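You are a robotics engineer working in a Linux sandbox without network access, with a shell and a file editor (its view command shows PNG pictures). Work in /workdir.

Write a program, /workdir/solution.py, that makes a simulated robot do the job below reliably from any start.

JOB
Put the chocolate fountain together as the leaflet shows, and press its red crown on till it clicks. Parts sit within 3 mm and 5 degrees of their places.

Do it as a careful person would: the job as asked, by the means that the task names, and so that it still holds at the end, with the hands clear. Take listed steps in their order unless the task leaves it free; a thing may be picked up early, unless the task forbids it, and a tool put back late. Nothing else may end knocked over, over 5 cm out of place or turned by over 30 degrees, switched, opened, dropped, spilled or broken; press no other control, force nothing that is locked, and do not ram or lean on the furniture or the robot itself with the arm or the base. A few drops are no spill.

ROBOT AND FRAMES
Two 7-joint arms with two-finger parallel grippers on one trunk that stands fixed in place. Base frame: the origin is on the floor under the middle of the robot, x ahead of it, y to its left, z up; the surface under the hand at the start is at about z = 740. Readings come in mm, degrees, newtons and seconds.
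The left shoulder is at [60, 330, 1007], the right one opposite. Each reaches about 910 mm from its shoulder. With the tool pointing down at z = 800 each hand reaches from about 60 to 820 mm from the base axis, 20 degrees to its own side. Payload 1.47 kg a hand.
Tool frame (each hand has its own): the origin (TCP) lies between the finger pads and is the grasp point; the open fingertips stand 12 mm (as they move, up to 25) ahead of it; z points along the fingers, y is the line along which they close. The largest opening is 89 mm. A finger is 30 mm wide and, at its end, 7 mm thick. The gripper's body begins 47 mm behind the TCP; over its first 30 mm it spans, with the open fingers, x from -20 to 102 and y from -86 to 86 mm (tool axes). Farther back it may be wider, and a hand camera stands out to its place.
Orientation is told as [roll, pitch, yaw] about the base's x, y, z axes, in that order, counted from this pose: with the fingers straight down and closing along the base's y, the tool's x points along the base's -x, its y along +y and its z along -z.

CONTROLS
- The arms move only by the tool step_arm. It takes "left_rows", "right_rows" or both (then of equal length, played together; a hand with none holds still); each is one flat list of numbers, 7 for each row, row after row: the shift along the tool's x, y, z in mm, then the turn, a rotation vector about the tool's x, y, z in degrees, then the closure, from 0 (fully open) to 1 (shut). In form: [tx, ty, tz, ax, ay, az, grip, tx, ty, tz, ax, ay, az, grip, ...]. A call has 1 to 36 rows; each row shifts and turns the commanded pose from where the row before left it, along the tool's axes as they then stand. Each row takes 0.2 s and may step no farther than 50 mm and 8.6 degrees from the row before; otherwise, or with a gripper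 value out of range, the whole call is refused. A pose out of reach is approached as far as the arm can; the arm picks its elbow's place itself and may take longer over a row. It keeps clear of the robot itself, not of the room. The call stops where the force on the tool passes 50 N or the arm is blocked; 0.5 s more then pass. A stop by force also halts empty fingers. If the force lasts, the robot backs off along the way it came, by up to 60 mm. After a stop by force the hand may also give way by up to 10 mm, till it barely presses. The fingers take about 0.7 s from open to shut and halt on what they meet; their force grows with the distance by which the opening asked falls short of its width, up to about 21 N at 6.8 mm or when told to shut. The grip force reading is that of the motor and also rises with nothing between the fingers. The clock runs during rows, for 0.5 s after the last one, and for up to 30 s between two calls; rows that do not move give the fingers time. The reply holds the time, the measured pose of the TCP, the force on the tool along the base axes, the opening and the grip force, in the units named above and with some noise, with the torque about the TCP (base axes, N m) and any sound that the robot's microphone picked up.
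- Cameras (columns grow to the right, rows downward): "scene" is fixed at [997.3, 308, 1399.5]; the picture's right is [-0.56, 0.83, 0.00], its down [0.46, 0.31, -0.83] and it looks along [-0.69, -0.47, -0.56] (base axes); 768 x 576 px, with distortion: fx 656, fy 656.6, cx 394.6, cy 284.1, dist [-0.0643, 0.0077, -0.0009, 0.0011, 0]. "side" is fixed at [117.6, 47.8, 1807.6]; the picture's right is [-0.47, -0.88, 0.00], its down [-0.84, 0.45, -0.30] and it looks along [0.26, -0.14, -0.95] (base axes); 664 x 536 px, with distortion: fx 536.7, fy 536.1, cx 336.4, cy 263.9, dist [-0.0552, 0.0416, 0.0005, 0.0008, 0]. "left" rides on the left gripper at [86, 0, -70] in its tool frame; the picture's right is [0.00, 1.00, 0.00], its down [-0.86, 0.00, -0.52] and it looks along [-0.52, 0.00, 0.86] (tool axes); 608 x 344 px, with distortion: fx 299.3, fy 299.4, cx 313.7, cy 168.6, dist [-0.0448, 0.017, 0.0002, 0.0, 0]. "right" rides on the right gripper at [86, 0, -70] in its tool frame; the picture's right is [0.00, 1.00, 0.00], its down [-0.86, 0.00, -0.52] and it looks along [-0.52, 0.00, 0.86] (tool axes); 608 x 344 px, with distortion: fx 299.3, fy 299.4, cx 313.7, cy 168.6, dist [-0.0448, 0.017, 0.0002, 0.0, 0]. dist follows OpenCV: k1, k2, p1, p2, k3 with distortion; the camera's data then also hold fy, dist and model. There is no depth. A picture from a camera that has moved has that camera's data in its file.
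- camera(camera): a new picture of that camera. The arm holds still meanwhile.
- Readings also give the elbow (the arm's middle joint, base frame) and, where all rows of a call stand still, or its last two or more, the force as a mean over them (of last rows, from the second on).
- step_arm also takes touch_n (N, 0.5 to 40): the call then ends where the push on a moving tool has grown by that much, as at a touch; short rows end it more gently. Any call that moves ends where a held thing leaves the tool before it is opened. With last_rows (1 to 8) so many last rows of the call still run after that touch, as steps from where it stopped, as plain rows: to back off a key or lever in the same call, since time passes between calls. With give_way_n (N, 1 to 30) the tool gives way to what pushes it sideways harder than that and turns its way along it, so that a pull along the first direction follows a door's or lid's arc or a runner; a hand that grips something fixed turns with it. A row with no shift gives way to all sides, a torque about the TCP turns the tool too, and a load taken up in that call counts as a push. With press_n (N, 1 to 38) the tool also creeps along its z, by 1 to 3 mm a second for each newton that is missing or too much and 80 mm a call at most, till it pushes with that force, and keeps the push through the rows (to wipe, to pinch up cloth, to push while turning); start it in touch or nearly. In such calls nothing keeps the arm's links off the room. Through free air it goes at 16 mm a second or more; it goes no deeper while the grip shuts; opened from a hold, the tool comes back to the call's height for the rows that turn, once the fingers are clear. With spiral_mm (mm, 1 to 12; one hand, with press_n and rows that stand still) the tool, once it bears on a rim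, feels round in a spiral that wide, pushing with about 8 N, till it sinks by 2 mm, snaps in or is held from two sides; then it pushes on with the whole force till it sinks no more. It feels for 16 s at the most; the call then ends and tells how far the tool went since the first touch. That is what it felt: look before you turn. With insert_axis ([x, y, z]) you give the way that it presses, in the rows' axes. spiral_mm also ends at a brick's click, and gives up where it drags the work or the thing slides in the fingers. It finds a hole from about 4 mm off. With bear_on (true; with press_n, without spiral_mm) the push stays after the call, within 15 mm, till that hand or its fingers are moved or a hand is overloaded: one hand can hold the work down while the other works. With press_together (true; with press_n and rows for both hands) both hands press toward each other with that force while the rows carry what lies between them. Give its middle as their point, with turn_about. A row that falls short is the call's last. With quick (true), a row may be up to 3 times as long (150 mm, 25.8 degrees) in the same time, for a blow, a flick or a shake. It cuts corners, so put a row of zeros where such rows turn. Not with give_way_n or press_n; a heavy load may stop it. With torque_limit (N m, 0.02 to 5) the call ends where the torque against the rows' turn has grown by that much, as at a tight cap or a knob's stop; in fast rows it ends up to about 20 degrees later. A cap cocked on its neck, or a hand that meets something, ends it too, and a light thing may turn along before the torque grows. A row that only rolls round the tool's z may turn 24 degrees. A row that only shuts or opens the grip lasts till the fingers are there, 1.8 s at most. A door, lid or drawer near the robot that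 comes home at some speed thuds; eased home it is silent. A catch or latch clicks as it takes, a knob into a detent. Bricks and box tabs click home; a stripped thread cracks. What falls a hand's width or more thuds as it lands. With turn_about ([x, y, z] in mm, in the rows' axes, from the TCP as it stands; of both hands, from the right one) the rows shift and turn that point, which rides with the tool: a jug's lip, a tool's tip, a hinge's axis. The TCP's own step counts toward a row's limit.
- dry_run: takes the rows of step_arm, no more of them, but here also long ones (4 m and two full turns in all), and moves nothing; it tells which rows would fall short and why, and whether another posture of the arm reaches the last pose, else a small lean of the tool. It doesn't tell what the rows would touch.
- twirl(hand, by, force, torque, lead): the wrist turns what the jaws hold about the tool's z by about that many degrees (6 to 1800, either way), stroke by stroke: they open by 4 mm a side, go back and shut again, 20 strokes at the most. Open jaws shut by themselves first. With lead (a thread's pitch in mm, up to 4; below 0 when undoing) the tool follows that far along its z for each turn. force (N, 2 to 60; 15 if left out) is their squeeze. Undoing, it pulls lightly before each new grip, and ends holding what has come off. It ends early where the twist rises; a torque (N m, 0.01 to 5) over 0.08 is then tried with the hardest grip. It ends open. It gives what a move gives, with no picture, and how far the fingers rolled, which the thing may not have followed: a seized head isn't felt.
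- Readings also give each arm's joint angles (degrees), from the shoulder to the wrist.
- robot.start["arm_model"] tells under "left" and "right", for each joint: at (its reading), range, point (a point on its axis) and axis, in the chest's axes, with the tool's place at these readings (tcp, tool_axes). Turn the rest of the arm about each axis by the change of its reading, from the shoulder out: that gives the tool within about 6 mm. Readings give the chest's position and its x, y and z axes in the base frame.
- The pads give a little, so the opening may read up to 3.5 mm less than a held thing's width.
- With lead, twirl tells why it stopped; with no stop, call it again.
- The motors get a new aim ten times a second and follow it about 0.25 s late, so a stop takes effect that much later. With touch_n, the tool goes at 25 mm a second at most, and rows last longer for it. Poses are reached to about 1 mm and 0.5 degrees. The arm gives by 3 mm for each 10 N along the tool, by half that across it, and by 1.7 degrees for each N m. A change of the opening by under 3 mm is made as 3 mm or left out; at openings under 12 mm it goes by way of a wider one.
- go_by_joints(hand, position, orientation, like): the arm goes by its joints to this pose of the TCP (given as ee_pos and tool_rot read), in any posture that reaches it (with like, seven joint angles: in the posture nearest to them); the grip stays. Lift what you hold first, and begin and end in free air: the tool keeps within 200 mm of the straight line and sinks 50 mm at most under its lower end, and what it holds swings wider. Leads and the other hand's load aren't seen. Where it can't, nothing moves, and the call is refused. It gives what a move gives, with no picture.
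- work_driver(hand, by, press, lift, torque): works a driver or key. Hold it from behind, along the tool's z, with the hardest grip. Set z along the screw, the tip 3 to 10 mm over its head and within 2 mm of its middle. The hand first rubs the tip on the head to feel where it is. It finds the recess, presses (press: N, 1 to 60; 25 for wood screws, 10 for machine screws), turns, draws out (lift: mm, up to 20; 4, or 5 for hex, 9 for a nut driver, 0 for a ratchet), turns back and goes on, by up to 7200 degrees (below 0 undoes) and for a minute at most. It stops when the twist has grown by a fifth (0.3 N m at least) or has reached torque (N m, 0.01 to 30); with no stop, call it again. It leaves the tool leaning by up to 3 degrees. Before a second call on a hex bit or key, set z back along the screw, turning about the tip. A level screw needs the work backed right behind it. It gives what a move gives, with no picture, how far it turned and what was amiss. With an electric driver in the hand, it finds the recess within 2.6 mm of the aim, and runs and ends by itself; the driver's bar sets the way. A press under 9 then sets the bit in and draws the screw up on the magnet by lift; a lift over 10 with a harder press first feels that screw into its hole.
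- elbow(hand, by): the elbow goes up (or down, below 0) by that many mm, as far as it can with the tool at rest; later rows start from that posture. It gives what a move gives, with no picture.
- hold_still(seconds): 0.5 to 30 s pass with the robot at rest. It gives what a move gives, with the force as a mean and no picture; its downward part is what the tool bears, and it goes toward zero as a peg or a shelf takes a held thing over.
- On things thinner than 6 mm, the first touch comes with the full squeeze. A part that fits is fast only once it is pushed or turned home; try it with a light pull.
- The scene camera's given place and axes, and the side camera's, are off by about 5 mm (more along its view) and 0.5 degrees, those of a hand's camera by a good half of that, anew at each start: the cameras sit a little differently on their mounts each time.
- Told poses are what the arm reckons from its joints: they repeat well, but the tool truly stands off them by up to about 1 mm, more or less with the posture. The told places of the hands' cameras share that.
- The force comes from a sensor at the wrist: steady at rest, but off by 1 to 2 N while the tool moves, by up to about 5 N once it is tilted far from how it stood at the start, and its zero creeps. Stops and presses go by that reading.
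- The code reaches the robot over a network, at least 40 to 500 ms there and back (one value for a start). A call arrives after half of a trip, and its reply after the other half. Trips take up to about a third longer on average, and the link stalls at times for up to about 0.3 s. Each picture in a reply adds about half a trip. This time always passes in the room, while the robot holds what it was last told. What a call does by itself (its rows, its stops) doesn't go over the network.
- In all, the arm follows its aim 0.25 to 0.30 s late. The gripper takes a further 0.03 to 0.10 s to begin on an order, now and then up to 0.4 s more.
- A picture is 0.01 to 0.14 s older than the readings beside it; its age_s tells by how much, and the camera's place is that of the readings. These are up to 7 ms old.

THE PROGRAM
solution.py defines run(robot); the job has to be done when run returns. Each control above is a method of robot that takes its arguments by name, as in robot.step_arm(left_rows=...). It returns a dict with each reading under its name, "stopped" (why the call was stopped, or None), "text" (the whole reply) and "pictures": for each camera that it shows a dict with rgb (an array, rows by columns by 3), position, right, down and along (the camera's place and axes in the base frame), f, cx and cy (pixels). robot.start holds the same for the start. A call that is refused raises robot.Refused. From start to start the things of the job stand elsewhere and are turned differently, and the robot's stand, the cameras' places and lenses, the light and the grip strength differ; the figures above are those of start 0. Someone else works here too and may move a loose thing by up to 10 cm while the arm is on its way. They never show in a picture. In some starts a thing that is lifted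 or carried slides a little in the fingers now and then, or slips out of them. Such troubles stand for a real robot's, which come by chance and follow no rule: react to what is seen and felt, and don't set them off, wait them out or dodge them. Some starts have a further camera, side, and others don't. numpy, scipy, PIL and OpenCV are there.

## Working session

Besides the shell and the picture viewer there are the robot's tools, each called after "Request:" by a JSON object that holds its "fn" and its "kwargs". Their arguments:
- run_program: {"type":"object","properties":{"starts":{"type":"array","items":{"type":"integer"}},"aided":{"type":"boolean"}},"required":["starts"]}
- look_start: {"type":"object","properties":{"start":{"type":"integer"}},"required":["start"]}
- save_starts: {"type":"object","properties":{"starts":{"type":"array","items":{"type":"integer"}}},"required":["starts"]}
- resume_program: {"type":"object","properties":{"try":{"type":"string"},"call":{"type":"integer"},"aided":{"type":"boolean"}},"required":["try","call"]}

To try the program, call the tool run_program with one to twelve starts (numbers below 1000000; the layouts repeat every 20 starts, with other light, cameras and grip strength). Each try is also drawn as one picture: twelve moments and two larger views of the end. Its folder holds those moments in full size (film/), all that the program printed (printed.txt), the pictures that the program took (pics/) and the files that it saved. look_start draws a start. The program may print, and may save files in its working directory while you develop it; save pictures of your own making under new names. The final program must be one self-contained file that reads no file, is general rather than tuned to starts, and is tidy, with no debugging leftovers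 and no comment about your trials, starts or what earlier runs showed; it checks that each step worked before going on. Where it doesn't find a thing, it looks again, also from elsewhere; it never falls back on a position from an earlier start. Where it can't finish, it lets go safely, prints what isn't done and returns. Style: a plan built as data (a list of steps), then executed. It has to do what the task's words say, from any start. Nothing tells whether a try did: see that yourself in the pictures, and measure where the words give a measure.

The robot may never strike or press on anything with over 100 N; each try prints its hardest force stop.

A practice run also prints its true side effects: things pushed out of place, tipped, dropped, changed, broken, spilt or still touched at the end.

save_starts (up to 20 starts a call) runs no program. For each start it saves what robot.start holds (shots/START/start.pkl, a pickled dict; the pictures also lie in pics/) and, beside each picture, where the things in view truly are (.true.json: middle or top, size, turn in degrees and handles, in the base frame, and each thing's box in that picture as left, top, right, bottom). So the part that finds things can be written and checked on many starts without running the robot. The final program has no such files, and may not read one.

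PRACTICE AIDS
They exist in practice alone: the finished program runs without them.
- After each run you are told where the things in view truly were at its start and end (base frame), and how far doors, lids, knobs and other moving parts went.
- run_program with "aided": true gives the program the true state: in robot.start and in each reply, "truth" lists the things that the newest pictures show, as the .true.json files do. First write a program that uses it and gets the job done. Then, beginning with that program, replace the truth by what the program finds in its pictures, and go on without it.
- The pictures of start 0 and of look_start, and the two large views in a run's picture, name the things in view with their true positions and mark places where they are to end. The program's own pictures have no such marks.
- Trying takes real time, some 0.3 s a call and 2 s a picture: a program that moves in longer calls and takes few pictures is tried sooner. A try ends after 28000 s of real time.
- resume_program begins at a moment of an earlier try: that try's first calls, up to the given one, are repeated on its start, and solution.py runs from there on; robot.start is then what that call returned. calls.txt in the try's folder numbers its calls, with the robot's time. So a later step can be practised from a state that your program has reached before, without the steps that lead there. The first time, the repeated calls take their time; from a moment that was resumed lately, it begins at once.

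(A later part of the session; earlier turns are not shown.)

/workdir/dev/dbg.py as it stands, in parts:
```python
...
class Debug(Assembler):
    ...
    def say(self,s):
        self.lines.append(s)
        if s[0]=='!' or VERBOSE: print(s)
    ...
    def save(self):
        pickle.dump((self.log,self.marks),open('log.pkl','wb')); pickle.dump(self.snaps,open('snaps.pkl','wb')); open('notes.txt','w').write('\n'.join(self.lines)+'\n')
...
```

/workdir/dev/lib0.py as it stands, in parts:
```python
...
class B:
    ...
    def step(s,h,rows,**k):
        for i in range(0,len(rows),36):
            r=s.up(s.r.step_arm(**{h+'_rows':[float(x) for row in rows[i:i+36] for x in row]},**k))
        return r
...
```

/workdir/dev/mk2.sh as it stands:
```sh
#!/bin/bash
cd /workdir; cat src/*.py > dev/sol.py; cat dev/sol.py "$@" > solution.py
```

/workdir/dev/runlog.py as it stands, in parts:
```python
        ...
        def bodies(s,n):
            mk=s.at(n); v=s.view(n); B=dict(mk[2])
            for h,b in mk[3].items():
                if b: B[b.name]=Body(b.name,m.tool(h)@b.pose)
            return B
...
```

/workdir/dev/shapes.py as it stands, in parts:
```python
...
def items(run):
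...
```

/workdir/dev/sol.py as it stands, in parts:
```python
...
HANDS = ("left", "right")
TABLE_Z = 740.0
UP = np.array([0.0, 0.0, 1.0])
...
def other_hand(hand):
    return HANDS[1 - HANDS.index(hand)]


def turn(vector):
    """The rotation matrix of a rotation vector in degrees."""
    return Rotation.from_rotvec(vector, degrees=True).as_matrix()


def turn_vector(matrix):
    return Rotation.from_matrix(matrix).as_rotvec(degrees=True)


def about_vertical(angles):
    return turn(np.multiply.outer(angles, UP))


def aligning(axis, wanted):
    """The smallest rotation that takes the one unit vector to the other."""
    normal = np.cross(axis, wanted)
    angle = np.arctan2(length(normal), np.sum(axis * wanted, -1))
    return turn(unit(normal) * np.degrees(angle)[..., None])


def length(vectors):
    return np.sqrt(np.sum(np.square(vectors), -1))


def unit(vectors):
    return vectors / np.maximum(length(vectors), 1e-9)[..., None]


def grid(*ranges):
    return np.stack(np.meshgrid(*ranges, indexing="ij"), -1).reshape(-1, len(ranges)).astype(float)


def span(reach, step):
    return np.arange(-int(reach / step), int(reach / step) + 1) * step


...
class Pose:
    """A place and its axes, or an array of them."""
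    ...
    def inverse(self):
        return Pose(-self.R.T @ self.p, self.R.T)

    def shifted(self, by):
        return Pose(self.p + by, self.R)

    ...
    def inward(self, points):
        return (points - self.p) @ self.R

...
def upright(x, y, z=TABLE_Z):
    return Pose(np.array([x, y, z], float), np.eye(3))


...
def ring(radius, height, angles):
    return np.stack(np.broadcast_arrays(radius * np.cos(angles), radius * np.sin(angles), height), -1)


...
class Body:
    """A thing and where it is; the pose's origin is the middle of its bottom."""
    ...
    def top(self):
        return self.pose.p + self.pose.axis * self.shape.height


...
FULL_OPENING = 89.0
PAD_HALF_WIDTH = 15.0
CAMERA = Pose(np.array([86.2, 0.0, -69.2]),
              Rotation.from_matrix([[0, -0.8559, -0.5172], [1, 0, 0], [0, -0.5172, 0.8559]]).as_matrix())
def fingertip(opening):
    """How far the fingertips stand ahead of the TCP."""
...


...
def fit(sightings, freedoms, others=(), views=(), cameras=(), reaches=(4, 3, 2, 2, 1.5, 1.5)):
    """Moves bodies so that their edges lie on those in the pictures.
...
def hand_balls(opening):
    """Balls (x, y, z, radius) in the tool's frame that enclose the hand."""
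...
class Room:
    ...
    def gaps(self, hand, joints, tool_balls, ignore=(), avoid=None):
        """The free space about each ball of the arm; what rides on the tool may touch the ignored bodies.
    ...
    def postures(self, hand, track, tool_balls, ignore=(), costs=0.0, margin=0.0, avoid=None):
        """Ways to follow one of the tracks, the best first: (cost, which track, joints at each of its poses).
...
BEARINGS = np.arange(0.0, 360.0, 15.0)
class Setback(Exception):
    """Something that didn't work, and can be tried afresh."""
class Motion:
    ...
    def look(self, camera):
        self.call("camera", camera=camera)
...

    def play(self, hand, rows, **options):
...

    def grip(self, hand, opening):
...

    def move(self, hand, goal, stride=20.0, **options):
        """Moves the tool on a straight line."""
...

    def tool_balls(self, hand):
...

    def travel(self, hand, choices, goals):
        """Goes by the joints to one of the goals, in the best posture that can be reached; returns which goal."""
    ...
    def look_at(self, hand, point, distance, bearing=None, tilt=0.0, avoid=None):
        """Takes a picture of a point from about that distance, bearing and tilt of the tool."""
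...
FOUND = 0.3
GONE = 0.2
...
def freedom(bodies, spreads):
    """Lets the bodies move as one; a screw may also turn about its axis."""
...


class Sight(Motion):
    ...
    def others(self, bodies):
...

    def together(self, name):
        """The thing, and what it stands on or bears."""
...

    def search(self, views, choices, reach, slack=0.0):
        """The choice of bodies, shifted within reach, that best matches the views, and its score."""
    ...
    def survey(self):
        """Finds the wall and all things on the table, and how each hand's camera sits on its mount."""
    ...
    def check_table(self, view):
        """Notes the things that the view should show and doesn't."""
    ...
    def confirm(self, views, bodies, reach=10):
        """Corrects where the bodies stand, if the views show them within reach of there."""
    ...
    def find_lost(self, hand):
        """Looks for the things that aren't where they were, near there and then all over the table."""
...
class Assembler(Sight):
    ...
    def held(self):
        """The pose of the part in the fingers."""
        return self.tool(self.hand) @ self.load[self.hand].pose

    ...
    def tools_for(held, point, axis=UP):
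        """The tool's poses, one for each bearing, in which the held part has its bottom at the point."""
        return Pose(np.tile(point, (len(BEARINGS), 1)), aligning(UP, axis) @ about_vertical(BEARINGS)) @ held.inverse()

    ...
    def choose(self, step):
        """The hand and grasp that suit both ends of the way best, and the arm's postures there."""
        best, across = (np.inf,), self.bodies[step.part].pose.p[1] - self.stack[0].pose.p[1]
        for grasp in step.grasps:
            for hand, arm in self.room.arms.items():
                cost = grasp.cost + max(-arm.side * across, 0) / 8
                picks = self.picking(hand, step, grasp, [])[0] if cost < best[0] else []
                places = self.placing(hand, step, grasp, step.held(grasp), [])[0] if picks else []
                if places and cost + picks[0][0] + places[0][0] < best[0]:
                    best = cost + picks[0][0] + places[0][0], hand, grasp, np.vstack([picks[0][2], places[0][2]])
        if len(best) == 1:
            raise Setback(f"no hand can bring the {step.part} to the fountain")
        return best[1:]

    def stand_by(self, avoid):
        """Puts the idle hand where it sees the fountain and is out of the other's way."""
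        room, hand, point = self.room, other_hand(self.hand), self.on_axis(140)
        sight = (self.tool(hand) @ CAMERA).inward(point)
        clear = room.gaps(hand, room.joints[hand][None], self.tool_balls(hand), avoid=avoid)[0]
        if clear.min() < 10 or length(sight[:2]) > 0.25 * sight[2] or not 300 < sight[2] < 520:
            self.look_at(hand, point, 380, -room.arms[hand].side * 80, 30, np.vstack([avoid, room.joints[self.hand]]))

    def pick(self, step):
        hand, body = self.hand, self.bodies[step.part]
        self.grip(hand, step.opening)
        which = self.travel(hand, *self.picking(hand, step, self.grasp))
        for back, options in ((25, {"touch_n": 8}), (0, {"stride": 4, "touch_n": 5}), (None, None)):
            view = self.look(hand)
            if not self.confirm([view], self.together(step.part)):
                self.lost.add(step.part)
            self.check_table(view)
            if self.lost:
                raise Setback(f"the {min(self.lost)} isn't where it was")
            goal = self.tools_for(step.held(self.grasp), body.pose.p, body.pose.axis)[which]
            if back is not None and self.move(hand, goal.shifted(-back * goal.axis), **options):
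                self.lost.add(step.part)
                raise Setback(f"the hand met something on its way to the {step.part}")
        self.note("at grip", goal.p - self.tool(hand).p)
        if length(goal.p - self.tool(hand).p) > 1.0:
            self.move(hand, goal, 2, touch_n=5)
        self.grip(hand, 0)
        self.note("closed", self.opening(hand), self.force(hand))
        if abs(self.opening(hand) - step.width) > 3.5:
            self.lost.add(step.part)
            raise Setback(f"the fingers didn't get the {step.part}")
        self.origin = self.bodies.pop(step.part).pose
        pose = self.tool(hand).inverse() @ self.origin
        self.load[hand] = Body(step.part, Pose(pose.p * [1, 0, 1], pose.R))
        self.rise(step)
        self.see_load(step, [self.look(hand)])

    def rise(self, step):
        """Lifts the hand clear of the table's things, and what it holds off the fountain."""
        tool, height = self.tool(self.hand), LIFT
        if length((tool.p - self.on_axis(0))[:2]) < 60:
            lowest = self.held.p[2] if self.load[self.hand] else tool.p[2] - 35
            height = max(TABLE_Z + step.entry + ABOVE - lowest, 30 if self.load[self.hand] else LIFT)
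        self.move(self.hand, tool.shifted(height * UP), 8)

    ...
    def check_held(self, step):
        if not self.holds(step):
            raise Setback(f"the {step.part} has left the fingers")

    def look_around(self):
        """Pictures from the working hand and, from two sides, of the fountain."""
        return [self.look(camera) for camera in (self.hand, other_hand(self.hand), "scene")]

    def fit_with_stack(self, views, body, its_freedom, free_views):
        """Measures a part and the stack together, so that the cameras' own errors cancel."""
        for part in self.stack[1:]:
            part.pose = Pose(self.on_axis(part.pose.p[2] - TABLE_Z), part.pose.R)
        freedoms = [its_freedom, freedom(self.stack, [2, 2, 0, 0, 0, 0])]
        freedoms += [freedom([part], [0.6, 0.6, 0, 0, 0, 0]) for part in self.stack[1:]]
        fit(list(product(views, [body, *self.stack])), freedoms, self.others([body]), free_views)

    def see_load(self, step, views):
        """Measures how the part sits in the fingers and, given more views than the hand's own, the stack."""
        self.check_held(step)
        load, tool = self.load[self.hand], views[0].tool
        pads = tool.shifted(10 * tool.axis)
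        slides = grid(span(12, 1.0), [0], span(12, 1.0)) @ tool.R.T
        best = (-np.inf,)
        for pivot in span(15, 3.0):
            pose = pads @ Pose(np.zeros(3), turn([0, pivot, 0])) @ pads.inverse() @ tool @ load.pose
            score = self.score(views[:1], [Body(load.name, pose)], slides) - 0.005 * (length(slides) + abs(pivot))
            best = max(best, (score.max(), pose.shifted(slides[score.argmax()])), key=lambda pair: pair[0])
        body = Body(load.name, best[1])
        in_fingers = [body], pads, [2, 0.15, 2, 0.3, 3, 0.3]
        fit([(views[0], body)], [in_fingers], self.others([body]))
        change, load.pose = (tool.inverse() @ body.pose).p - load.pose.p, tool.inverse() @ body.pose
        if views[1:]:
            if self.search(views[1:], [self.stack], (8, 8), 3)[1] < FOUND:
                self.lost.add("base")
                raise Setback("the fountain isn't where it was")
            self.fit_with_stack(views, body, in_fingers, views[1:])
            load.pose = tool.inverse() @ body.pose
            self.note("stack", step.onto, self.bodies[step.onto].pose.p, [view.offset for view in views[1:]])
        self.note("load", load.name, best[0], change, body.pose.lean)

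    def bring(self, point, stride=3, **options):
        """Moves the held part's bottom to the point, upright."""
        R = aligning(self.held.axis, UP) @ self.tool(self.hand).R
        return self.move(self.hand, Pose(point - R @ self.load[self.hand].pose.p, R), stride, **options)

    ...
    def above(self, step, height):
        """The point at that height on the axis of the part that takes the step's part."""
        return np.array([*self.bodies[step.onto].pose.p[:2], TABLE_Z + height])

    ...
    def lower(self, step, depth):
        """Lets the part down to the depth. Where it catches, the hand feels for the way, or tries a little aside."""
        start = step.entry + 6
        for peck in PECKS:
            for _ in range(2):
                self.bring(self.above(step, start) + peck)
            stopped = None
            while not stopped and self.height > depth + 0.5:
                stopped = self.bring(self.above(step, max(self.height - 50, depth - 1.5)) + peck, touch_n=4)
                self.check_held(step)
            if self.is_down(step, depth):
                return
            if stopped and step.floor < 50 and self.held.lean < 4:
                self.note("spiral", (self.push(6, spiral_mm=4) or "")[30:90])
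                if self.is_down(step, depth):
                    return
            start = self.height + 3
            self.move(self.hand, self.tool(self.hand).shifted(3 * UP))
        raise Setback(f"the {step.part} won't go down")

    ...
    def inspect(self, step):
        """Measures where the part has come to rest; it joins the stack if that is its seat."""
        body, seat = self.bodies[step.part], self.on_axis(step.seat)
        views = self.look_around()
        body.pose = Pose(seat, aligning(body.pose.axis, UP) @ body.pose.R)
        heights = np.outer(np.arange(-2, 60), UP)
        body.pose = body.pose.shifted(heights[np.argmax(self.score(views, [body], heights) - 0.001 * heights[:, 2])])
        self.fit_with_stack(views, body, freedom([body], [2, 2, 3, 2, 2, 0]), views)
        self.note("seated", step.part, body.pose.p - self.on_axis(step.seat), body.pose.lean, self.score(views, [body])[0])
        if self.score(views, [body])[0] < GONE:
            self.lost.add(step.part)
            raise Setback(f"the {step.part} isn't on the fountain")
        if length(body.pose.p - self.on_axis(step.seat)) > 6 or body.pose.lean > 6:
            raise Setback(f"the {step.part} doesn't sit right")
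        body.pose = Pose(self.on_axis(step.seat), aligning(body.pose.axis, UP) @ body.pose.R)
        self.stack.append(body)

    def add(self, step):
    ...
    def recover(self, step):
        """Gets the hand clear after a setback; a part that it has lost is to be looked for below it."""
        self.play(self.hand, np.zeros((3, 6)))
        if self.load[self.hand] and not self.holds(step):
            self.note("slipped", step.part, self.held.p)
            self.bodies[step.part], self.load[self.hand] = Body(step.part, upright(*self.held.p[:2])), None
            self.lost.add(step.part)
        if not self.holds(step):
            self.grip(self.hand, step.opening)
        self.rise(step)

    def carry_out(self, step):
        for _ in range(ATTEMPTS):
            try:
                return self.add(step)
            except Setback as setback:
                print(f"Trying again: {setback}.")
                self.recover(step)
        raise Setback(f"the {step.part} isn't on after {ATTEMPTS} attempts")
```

View /workdir/dev/o.png

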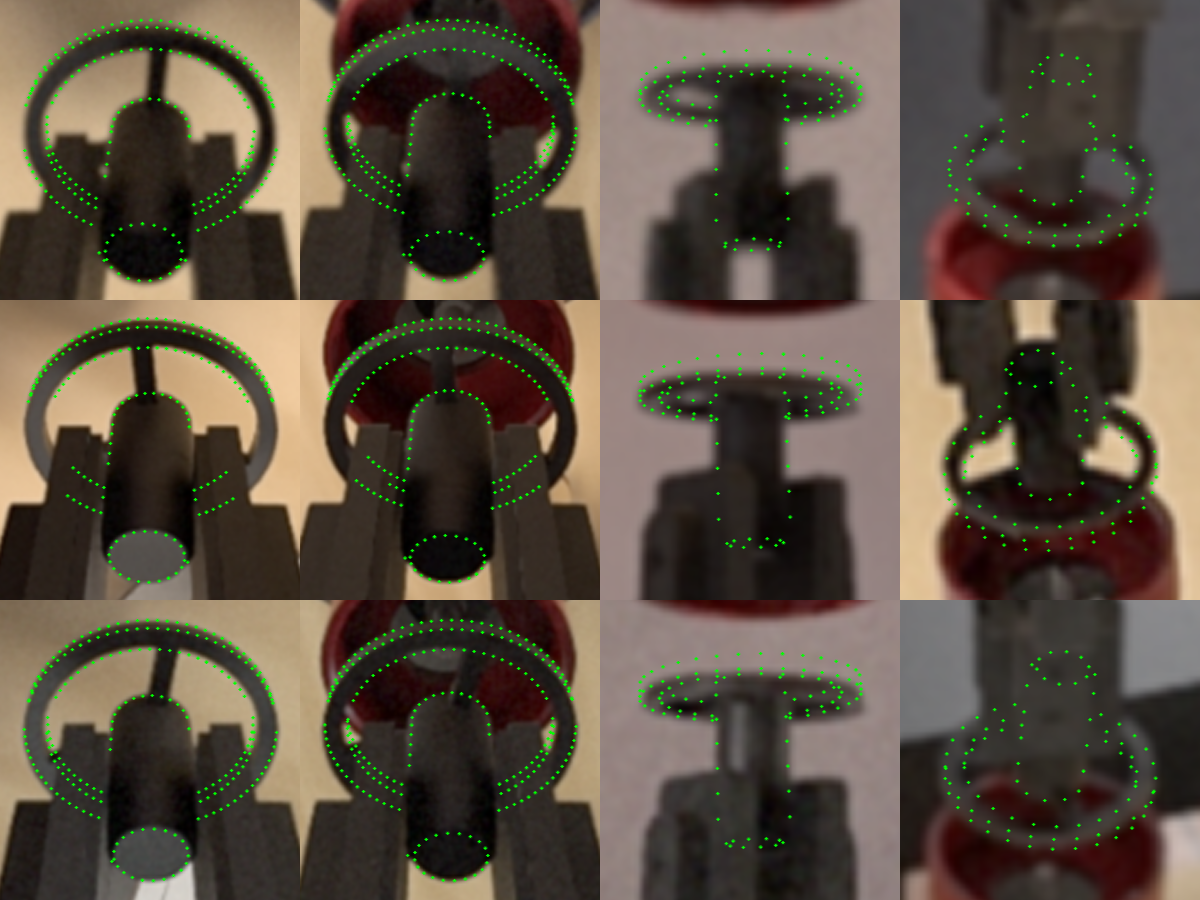

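```bash
cd /workdir; cat > src/g_plan.py <<'E'


# -------------------------------------------------------------------------------------------------------- plan

@dataclass(frozen=True)
class Grasp:
    """A way to hold a part.

    tilt: of the tool from the vertical. cost: against other grasps. short: how far above its seat the part
    has to be let go, for the hand to stay off the tower.
    """
    tilt: float
    cost: float = 0.0
    short: float = 0.0


ANY_TILT = (Grasp(0), Grasp(15, 25), Grasp(30, 50), Grasp(45, 90))


@dataclass(frozen=True)
class Step:
    """One step of the job.

    seat: the height of the part's bottom over the table when it is home. width: between the fingers.
    floor: the height of the fingertips over the part's bottom. proud: how far above its seat it rests unpressed.
    sway: how far it is looked for turned in the fingers.
    """
    action: str
    part: str
    onto: str
    seat: float
    width: float
    floor: float
    grasps: tuple = ANY_TILT
    proud: float = 0.0
    sway: float = 15.0

    def held(self, grasp):
        """The part's pose in the tool's frame."""
        sine, cosine = np.sin(np.radians(grasp.tilt)), np.cos(np.radians(grasp.tilt))
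        up, ahead = np.array([-sine, 0, -cosine]), np.array([-cosine, 0, sine])
        corner = np.array([PAD_HALF_WIDTH, 0, fingertip(self.width)])
        inset = PAD_HALF_WIDTH * (1 - grasp.tilt / 45) ** 2
        return Pose(corner + inset * ahead - self.floor * up, np.array([ahead, np.cross(up, ahead), up]).T)

    @property
    def opening(self):
        return min(self.width + 26, FULL_OPENING)


PLAN = [
    Step("place", "basin", "base", seat=62, width=25, floor=7, grasps=ANY_TILT[:3]),
    Step("place", "auger", "base", seat=84, width=23.5, floor=114),
    Step("place", "tower", "basin", seat=66, width=33.4, floor=130),
    Step("place", "large tier", "tower", seat=108, width=53.6, floor=23,
         grasps=(Grasp(45), Grasp(0, 200, 42), Grasp(20, 220, 40))),
    Step("place", "middle tier", "tower", seat=143, width=48, floor=20,
         grasps=(Grasp(0, 0, 8), Grasp(15, 25, 7), Grasp(30, 40), Grasp(45, 80))),
    Step("place", "small tier", "tower", seat=178, width=43.5, floor=17),
    Step("place", "crown", "tower", seat=214, width=55.5, floor=14, proud=1.5),
    Step("press", "crown", "tower", seat=214, width=46, floor=30),
    Step("place", "guide", "crown", seat=230, width=15.6, floor=18, sway=0),
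]
E
cat > src/j_work.py <<'E'


# ---------------------------------------------------------------------------------------------------- assembling

HOVER = 100.0
LIFT = 70.0
ABOVE = 22.0
PECKS = ring(0.8 * np.sqrt(np.arange(16)), 0, 2.4 * np.arange(16))
PRESSES = (12, 18, 26, 34)
TOLERANCE = 3.0
LEAN_TOLERANCE = 5.0
ATTEMPTS = 8


class Assembler(Sight):
    """Carries out the steps of the plan. hand, grasp: those of the step under way; origin: where its part stood."""

    def __init__(self, robot):
        super().__init__(robot)
        self.hand, self.grasp, self.origin = HANDS[0], None, None
        self.pressed = set()

    def note(self, *words):
        pass

    def on_axis(self, height):
        return np.array([*self.stack[0].pose.p[:2], TABLE_Z + height])

    def off_axis(self, point):
        return length((point - self.on_axis(0))[:2])

    def above(self, step, height):
        """The point at that height on the axis of the part that takes the step's part."""
        return np.array([*self.bodies[step.onto].pose.p[:2], TABLE_Z + height])

    @property
    def summit(self):
        """The height of the fountain so far."""
        return max(body.top[2] for body in self.stack) - TABLE_Z

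    @property
    def held(self):
        """The pose of the part in the fingers."""
        return self.tool(self.hand) @ self.load[self.hand].pose

    @property
    def height(self):
        return self.held.p[2] - TABLE_Z

    @staticmethod
    def tools_for(held, point, axis=UP):
        """The tool's poses, one for each bearing, in which the held part has its bottom at the point."""
        return Pose(np.tile(point, (len(BEARINGS), 1)), aligning(UP, axis) @ about_vertical(BEARINGS)) @ held.inverse()

    def picking(self, hand, step, grasp, avoid=None):
        pose = self.bodies[step.part].pose
        grips = self.tools_for(step.held(grasp), pose.p, pose.axis)
        track = [grips.shifted(-HOVER * grips.axis), grips, grips.shifted(LIFT * UP)]
        ignore = [step.part, "peg"] + [body.name for body in self.stack if pose.p[2] > TABLE_Z + 50]
        return self.room.postures(hand, track, hand_balls(step.opening), ignore, avoid=avoid), track[0]

    def placing(self, hand, step, grasp, held, avoid=None):
        heights = (self.summit + ABOVE, step.seat + grasp.short)
        track = [self.tools_for(held, self.on_axis(height)) for height in heights]
        ignore = [step.part] + [body.name for body in self.stack]
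        return self.room.postures(hand, track, hand_balls(step.opening), ignore, avoid=avoid), track[0]

    def choose(self, step):
        """The hand and grasp that suit both ends of the way best, and the arm's postures there."""
        best, across = (np.inf,), self.bodies[step.part].pose.p[1] - self.stack[0].pose.p[1]
        for grasp in step.grasps:
            for hand, arm in self.room.arms.items():
                cost = grasp.cost + max(-arm.side * across, 0) / 8
                picks = self.picking(hand, step, grasp, [])[0] if cost < best[0] else []
                places = self.placing(hand, step, grasp, step.held(grasp), [])[0] if picks else []
                if places and cost + picks[0][0] + places[0][0] < best[0]:
                    best = cost + picks[0][0] + places[0][0], hand, grasp, np.vstack([picks[0][2], places[0][2]])
        if len(best) == 1:
            raise Setback(f"no hand can bring the {step.part} to the fountain")
        return best[1:]

    def stand_by(self, avoid):
        """Puts the idle hand where it sees the fountain and is out of the other's way."""
        room, hand, point = self.room, other_hand(self.hand), self.on_axis(140)
        sight = (self.tool(hand) @ CAMERA).inward(point)
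        clear = room.gaps(hand, room.joints[hand][None], self.tool_balls(hand), avoid=avoid)[0]
        if clear.min() < 10 or length(sight[:2]) > 0.25 * sight[2] or not 300 < sight[2] < 520:
            self.look_at(hand, point, 380, -room.arms[hand].side * 80, 30, np.vstack([avoid, room.joints[self.hand]]))

    def pick(self, step):
        hand, body = self.hand, self.bodies[step.part]
        self.grip(hand, step.opening)
        which = self.travel(hand, *self.picking(hand, step, self.grasp))
        for back, options in ((25, {"touch_n": 8}), (0, {"stride": 4, "touch_n": 5}), (None, None)):
            view = self.look(hand)
            if not self.confirm([view], self.together(step.part)):
                self.lost.add(step.part)
            self.check_table(view)
            if self.lost:
                raise Setback(f"the {min(self.lost)} isn't where it was")
            goal = self.tools_for(step.held(self.grasp), body.pose.p, body.pose.axis)[which]
            if back is not None and self.move(hand, goal.shifted(-back * goal.axis), **options):
                self.lost.add(step.part)
                raise Setback(f"the hand met something on its way to the {step.part}")
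        self.note("at grip", goal.p - self.tool(hand).p)
        if length(goal.p - self.tool(hand).p) > 1.0:
            self.move(hand, goal, 2, touch_n=5)
        self.grip(hand, 0)
        self.note("closed", self.opening(hand), self.force(hand))
        if abs(self.opening(hand) - step.width) > 3.5:
            self.lost.add(step.part)
            raise Setback(f"the fingers didn't get the {step.part}")
        self.origin, self.clicks = self.bodies.pop(step.part).pose, 0
        pose = self.tool(hand).inverse() @ self.origin
        self.load[hand] = Body(step.part, Pose(pose.p * [1, 0, 1], pose.R))
        self.rise()
        self.see_load(step, [self.look(hand)])

    def rise(self):
        """Lifts the hand clear of the table's things, and what it holds off the fountain."""
        tool, height = self.tool(self.hand), LIFT
        if self.off_axis(tool.p) < 60:
            lowest = self.held.p[2] if self.load[self.hand] else tool.p[2] - 35
            height = max(TABLE_Z + self.summit + ABOVE - lowest, 30 if self.load[self.hand] else LIFT)
        self.move(self.hand, tool.shifted(height * UP), 8)

    def holds(self, step):
        return self.load[self.hand] is not None and abs(self.opening(self.hand) - step.width) < 5

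    def check_held(self, step):
        if not self.holds(step):
            raise Setback(f"the {step.part} has left the fingers")

    def look_around(self):
        """Pictures from the working hand and, from two sides, of the fountain."""
        return [self.look(camera) for camera in (self.hand, other_hand(self.hand), "scene")]

    def check_stack(self, views):
        if self.search(views, [self.stack], (8, 8), 3)[1] < FOUND:
            self.lost.add("base")
            raise Setback("the fountain isn't where it was")

    def fit_with_stack(self, views, body, its_freedom, free_views):
        """Measures a part and the stack together, so that the cameras' own errors cancel."""
        for part in self.stack[1:]:
            part.pose = Pose(self.on_axis(part.pose.p[2] - TABLE_Z), part.pose.R)
        freedoms = [its_freedom, freedom(self.stack, [2, 2, 0, 0, 0, 0])]
        freedoms += [freedom([part], [0.6, 0.6, 0, 0, 0, 0]) for part in self.stack[1:]]
        fit(list(product(views, [body, *self.stack])), freedoms, self.others([body]), free_views)

    def see_load(self, step, views):
        """Measures how the part sits in the fingers and, given more views than the hand's own, the stack."""
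        self.check_held(step)
        load, tool = self.load[self.hand], views[0].tool
        pads = tool.shifted(10 * tool.axis)
        level, down = grid(span(8, 1.0), span(14, 1.0)).T
        slides = np.outer(level, unit(np.cross(tool.R[:, 1], UP))) - np.outer(down, UP)
        best = (-np.inf,)
        for pivot in span(step.sway, 3.0):
            pose = pads @ Pose(np.zeros(3), turn([0, pivot, 0])) @ pads.inverse() @ tool @ load.pose
            scores = [self.score(some, [Body(load.name, pose)], slides) for some in (views[:1], views)]
            score = np.mean(scores, 0) - 0.01 * np.abs(level) - 0.005 * (np.abs(down) + abs(pivot))
            best = max(best, (score.max(), pose.shifted(slides[score.argmax()])), key=lambda pair: pair[0])
        body = Body(load.name, best[1])
        in_fingers = [body], pads, [2, 0.15, 2, 0.3, step.sway / 5, 0.3]
        fit([(views[0], body)], [in_fingers], self.others([body]))
        change, load.pose = body.pose.p - self.held.p, tool.inverse() @ body.pose
        if views[1:]:
            self.check_stack(views[1:])
            self.fit_with_stack(views, body, in_fingers, views[1:])
            load.pose = tool.inverse() @ body.pose
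            self.note("stack", step.onto, self.bodies[step.onto].pose.p, [view.offset for view in views[1:]])
        self.note("load", load.name, best[0], change, body.pose.lean)

    def bring(self, point, stride=3, **options):
        """Moves the held part's bottom to the point, upright."""
        R = aligning(self.held.axis, UP) @ self.tool(self.hand).R
        return self.move(self.hand, Pose(point - R @ self.load[self.hand].pose.p, R), stride, **options)

    def push(self, force, **options):
        down = self.tool(self.hand).R.T @ -UP
        return self.play(self.hand, np.zeros((2, 6)), press_n=force, insert_axis=down.tolist(), **options)

    def is_down(self, step, depth):
        """Whether the part has got to the depth; if the hand hasn't, the part may have slid in the fingers."""
        if self.height > depth + 2.5:
            self.see_load(step, self.look_around())
        self.note("lower", self.held.p - self.above(step, depth), self.force(self.hand))
        return self.height < depth + 2.5

    def lower(self, step, depth):
        """Lets the part down to the depth. Where it catches, the hand feels for the way, or tries a little aside."""
        start = self.summit + 6
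        for peck in PECKS:
            for _ in range(2):
                self.bring(self.above(step, start) + peck)
            stopped = None
            while not stopped and self.height > depth + 0.5:
                stopped = self.bring(self.above(step, max(self.height - 50, depth - 1.5)) + peck, touch_n=4)
                self.check_held(step)
            if self.is_down(step, depth):
                return
            if stopped and step.floor < 50 and self.held.lean < 4:
                self.note("spiral", (self.push(6, spiral_mm=4) or "")[30:90])
                if self.is_down(step, depth):
                    return
            start = self.height + 3
            self.move(self.hand, self.tool(self.hand).shifted(3 * UP))
        raise Setback(f"the {step.part} won't go down")

    def release(self, step):
        pose = self.held
        self.grip(self.hand, step.opening)
        self.load[self.hand], self.bodies[step.part] = None, Body(step.part, pose)
        self.rise()

    def inspect(self, step):
        """Measures where the part has come to rest; it is one of the stack if that is its seat."""
        body, seat = self.bodies[step.part], self.on_axis(step.seat + step.proud)
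        self.stack[:] = [part for part in self.stack if part is not body]
        views = self.look_around()
        body.pose = Pose(seat, aligning(body.pose.axis, UP) @ body.pose.R)
        heights = np.outer(np.arange(-3, self.summit - step.seat + 3), UP)
        body.pose = body.pose.shifted(heights[np.argmax(self.score(views, [body], heights) - 0.001 * heights[:, 2])])
        self.fit_with_stack(views, body, freedom([body], [2, 2, 3, 2, 2, 0]), views)
        self.note("seated", step.part, body.pose.p - self.on_axis(step.seat), body.pose.lean, self.score(views, [body])[0])
        if self.score(views, [body])[0] < GONE:
            self.lost.add(step.part)
            raise Setback(f"the {step.part} isn't on the fountain")
        if length(body.pose.p - self.above(step, step.seat + step.proud)) > TOLERANCE or body.pose.lean > LEAN_TOLERANCE:
            raise Setback(f"the {step.part} doesn't sit right")
        body.pose = Pose(self.on_axis(step.seat), aligning(body.pose.axis, UP) @ body.pose.R)
        self.stack.append(body)

    def place(self, step):
        if not self.holds(step):
            self.hand, self.grasp, postures = self.choose(step)
            self.note("choose", step.part, self.hand, self.grasp.tilt)
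            self.stand_by(postures)
            self.pick(step)
        self.travel(self.hand, *self.placing(self.hand, step, self.grasp, self.load[self.hand].pose))
        self.see_load(step, self.look_around())
        self.lower(step, step.seat + step.proud + self.grasp.short)
        if self.off_axis(self.held.p) > 1:
            self.bring(self.on_axis(self.height + 0.5), 1, touch_n=3)
        self.release(step)
        self.inspect(step)

    def press(self, step):
        """Presses on the part's rim with the fingertips, harder each time, till it clicks."""
        hand, held = self.hand, step.held(self.grasp)
        self.grip(hand, step.width)
        which = self.travel(hand, *self.placing(hand, step, self.grasp, held))
        self.check_stack(self.look_around())
        self.move(hand, self.tools_for(held, self.on_axis(step.seat + 10))[which], 6, touch_n=4)
        self.move(hand, self.tools_for(held, self.on_axis(step.seat - 2))[which], 2, touch_n=3)
        for force in PRESSES:
            if not self.clicks:
                self.push(force)
            self.note("press", force, (self.tool(hand) @ held).p - self.on_axis(step.seat), self.force(hand), self.clicks)
        self.rise()
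        self.inspect(step)
        if not self.clicks:
            raise Setback(f"the {step.part} didn't click")
        self.pressed.add(step.part)

    def recover(self, step):
        """Gets the hand clear after a setback; a part that it has lost is to be looked for below it."""
        self.play(self.hand, np.zeros((3, 6)))
        if self.load[self.hand] and not self.holds(step):
            self.note("slipped", step.part, self.held.p)
            self.bodies[step.part], self.load[self.hand] = Body(step.part, upright(*self.held.p[:2])), None
            self.lost.add(step.part)
        if not self.holds(step):
            self.grip(self.hand, step.opening)
        self.rise()

    def is_done(self, step):
        return self.bodies.get(step.part) in self.stack and (step.action == "place" or step.part in self.pressed)

    def carry_out(self, plan):
        """Does the first step that isn't done, again and again, till none is left."""
        attempts = dict.fromkeys(plan, 0)
        while step := next((step for step in plan if not self.is_done(step)), None):
            attempts[step] += 1
            if attempts[step] > ATTEMPTS:
                raise Setback(f"{ATTEMPTS} attempts to {step.action} the {step.part} have failed")
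            try:
                self.find_lost(self.hand)
                {"place": self.place, "press": self.press}[step.action](step)
            except Setback as setback:
                print(f"Trying again: {setback}.")
                self.recover(step)
E
cat > dev/s2.py <<'E'
def run(robot):
    global ATTEMPTS
    ATTEMPTS=4
    a=Debug(robot)
    try:
        a.survey()
        for n,b in a.bodies.items(): a.note('survey',n,b.pose.p)
        a.note('mounts',[(p.p,turn_vector(p.R)) for p in a.mounts.values()],a.room.wall)
        a.carry_out(PLAN)
        print('DONE',a.state['clock'])
    except Setback as e: a.say(f'!GAVE UP {e}')
    except Exception: a.say('!'+traceback.format_exc()[-600:])
    a.save()
E
bash dev/mk2.sh dev/dbg.py dev/s2.py; python -c "import solution"
```

```text
(no output)
```

Request:
{"fn": "run_program", "kwargs": {"starts": [24,25,29,30], "aided": true}}

```text
start 24: the program ran to its end; ended at 456 s after 291 calls; force stops 0; side effects: none; picture: runs/018_start24/film.png
truly, at the start (base frame, mm): fountain base middle [479.0, -39.0, 789.0], turned 16.0 degrees; fountain basin middle [416.0, 223.0, 758.0], turned 37.0 degrees; fountain auger middle [609.0, 181.0, 827.0], turned -84.0 degrees; fountain tower middle [651.0, 65.0, 820.0], turned -74.0 degrees; large fountain tier middle [403.0, -264.0, 757.0], turned -82.0 degrees; middle fountain tier middle [352.0, -430.0, 755.0], turned -46.0 degrees; small fountain tier middle [550.0, -215.0, 754.0], turned -172.0 degrees; auger guide middle [532.0, -342.0, 756.0], turned 132.0 degrees; fountain crown middle [616.0, -334.0, 755.0], turned -19.0 degrees; fountain leaflet middle [798.0, -277.0, 873.0], turned -88.0 degrees; drying peg middle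 [609.0, 181.0, 752.0], turned -84.0 degrees
truly, at the end (base frame, mm): fountain base middle [479.0, -39.0, 789.0], turned 16.0 degrees; fountain basin middle [478.0, -40.0, 821.0], turned 7.0 degrees; fountain auger middle [479.0, -39.0, 901.0], turned -108.0 degrees; fountain tower middle [478.0, -40.0, 886.0], turned -90.0 degrees; large fountain tier middle [479.0, -41.0, 865.0], turned -118.0 degrees; middle fountain tier middle [478.0, -41.0, 898.0], turned 13.0 degrees; small fountain tier middle [478.0, -40.0, 932.0], turned -144.0 degrees; auger guide middle [480.0, -40.0, 987.0], turned 162.0 degrees; fountain crown middle [478.0, -40.0, 969.0], turned 9.0 degrees; drying peg middle [609.0, 181.0, 752.0], turned -84.0 degrees
!246 heard: snap
DONE 455.6

start 25: the program ran to its end; ended at 502 s after 318 calls; force stops 0; side effects: none; picture: runs/018_start25/film.png
truly, at the start (base frame, mm): fountain base middle [458.0, 14.0, 789.0], turned -83.0 degrees; fountain basin middle [399.0, 251.0, 758.0], turned 130.0 degrees; fountain auger middle [654.0, 246.0, 827.0], turned -113.0 degrees; fountain tower middle [612.0, -46.0, 820.0], turned 11.0 degrees; large fountain tier middle [376.0, -160.0, 757.0], turned -104.0 degrees; middle fountain tier middle [365.0, -367.0, 755.0], turned 117.0 degrees; small fountain tier middle [514.0, -137.0, 754.0], turned -109.0 degrees; auger guide middle [651.0, -259.0, 756.0], turned -166.0 degrees; fountain crown middle [507.0, -274.0, 755.0], turned -104.0 degrees
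truly, at the end (base frame, mm): fountain base middle [458.0, 15.0, 789.0], turned -83.0 degrees; fountain basin middle [458.0, 15.0, 821.0], turned 97.0 degrees; fountain auger middle [458.0, 15.0, 901.0], turned -146.0 degrees; fountain tower middle [458.0, 15.0, 886.0], turned -5.0 degrees; large fountain tier middle [459.0, 15.0, 865.0], turned -119.0 degrees; middle fountain tier middle [459.0, 16.0, 898.0], turned -153.0 degrees; small fountain tier middle [458.0, 15.0, 932.0], turned -112.0 degrees; auger guide middle [458.0, 14.0, 987.0], turned -121.0 degrees; fountain crown middle [458.0, 15.0, 969.0], turned -119.0 degrees; drying peg middle [654.0, 246.0, 752.0], turned -113.0 degrees
!199 step_arm STOP stopped in row 8 (right hand): the held thing left the tool; the commanded pose is now the measured one
Trying again: the small tier has left the fingers.
!286 heard: snap
DONE 502.0

start 29: the program ran to its end; ended at 751 s after 490 calls; force stops 0; side effects: none; picture: runs/018_start29/film.png
truly, at the start (base frame, mm): fountain base middle [573.0, -11.0, 789.0], turned -177.0 degrees; fountain basin middle [385.0, 220.0, 758.0], turned 95.0 degrees; fountain auger middle [685.0, 192.0, 827.0], turned -107.0 degrees; fountain tower middle [561.0, 123.0, 820.0], turned 75.0 degrees; large fountain tier middle [408.0, -104.0, 757.0], turned -91.0 degrees; middle fountain tier middle [498.0, -321.0, 755.0], turned 5.0 degrees; small fountain tier middle [530.0, -185.0, 754.0], turned -87.0 degrees; auger guide middle [630.0, -203.0, 756.0], turned 95.0 degrees; fountain crown middle [608.0, -297.0, 755.0], turned 6.0 degrees; drying peg middle [685.0, 192.0, 752.0], turned -107.0 degrees
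truly, at the end (base frame, mm): fountain base middle [573.0, -11.0, 789.0], turned -177.0 degrees; fountain basin middle [572.0, -11.0, 821.0], turned 80.0 degrees; fountain auger middle [573.0, -11.0, 901.0], turned -139.0 degrees; fountain tower middle [572.0, -11.0, 886.0], turned 85.0 degrees; large fountain tier middle [572.0, -11.0, 865.0], turned -104.0 degrees; middle fountain tier middle [572.0, -12.0, 898.0], turned 49.0 degrees; small fountain tier middle [572.0, -10.0, 932.0], turned -57.0 degrees; auger guide middle [573.0, -10.0, 987.0], turned 132.0 degrees; fountain crown middle [572.0, -11.0, 969.0], turned 22.0 degrees; drying peg middle [685.0, 192.0, 752.0], turned -107.0 degrees; fountain leaflet middle [827.0, -195.0, 873.0], turned -85.0 degrees
Trying again: the auger doesn't sit right.
Trying again: the tower won't go down.
!430 heard: snap
DONE 749.9

start 30: the program ran to its end; ended at 452 s after 281 calls; force stops 0; side effects: none; picture: runs/018_start30/film.png
truly, at the start (base frame, mm): fountain base middle [458.0, -18.0, 789.0], turned -1.0 degrees; fountain basin middle [402.0, 277.0, 758.0], turned -128.0 degrees; fountain auger middle [701.0, 114.0, 827.0], turned -55.0 degrees; fountain tower middle [502.0, 115.0, 820.0], turned 83.0 degrees; large fountain tier middle [404.0, -185.0, 757.0], turned -88.0 degrees; middle fountain tier middle [429.0, -358.0, 755.0], turned -27.0 degrees; small fountain tier middle [609.0, -109.0, 754.0], turned -9.0 degrees; auger guide middle [581.0, -295.0, 756.0], turned 38.0 degrees; fountain crown middle [337.0, -68.0, 755.0], turned 91.0 degrees; drying peg middle [701.0, 114.0, 752.0], turned -55.0 degrees
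truly, at the end (base frame, mm): fountain base middle [458.0, -18.0, 789.0], turned -1.0 degrees; fountain basin middle [458.0, -18.0, 821.0], turned -157.0 degrees; fountain auger middle [458.0, -17.0, 901.0], turned -81.0 degrees; fountain tower middle [459.0, -18.0, 886.0], turned 71.0 degrees; large fountain tier middle [460.0, -19.0, 865.0], turned -80.0 degrees; middle fountain tier middle [459.0, -18.0, 898.0], turned 11.0 degrees; small fountain tier middle [458.0, -18.0, 932.0], turned 7.0 degrees; auger guide middle [458.0, -18.0, 987.0], turned 53.0 degrees; fountain crown middle [459.0, -18.0, 969.0], turned 106.0 degrees; drying peg middle [700.0, 114.0, 752.0], turned -55.0 degrees
!253 heard: snap
DONE 451.6
```

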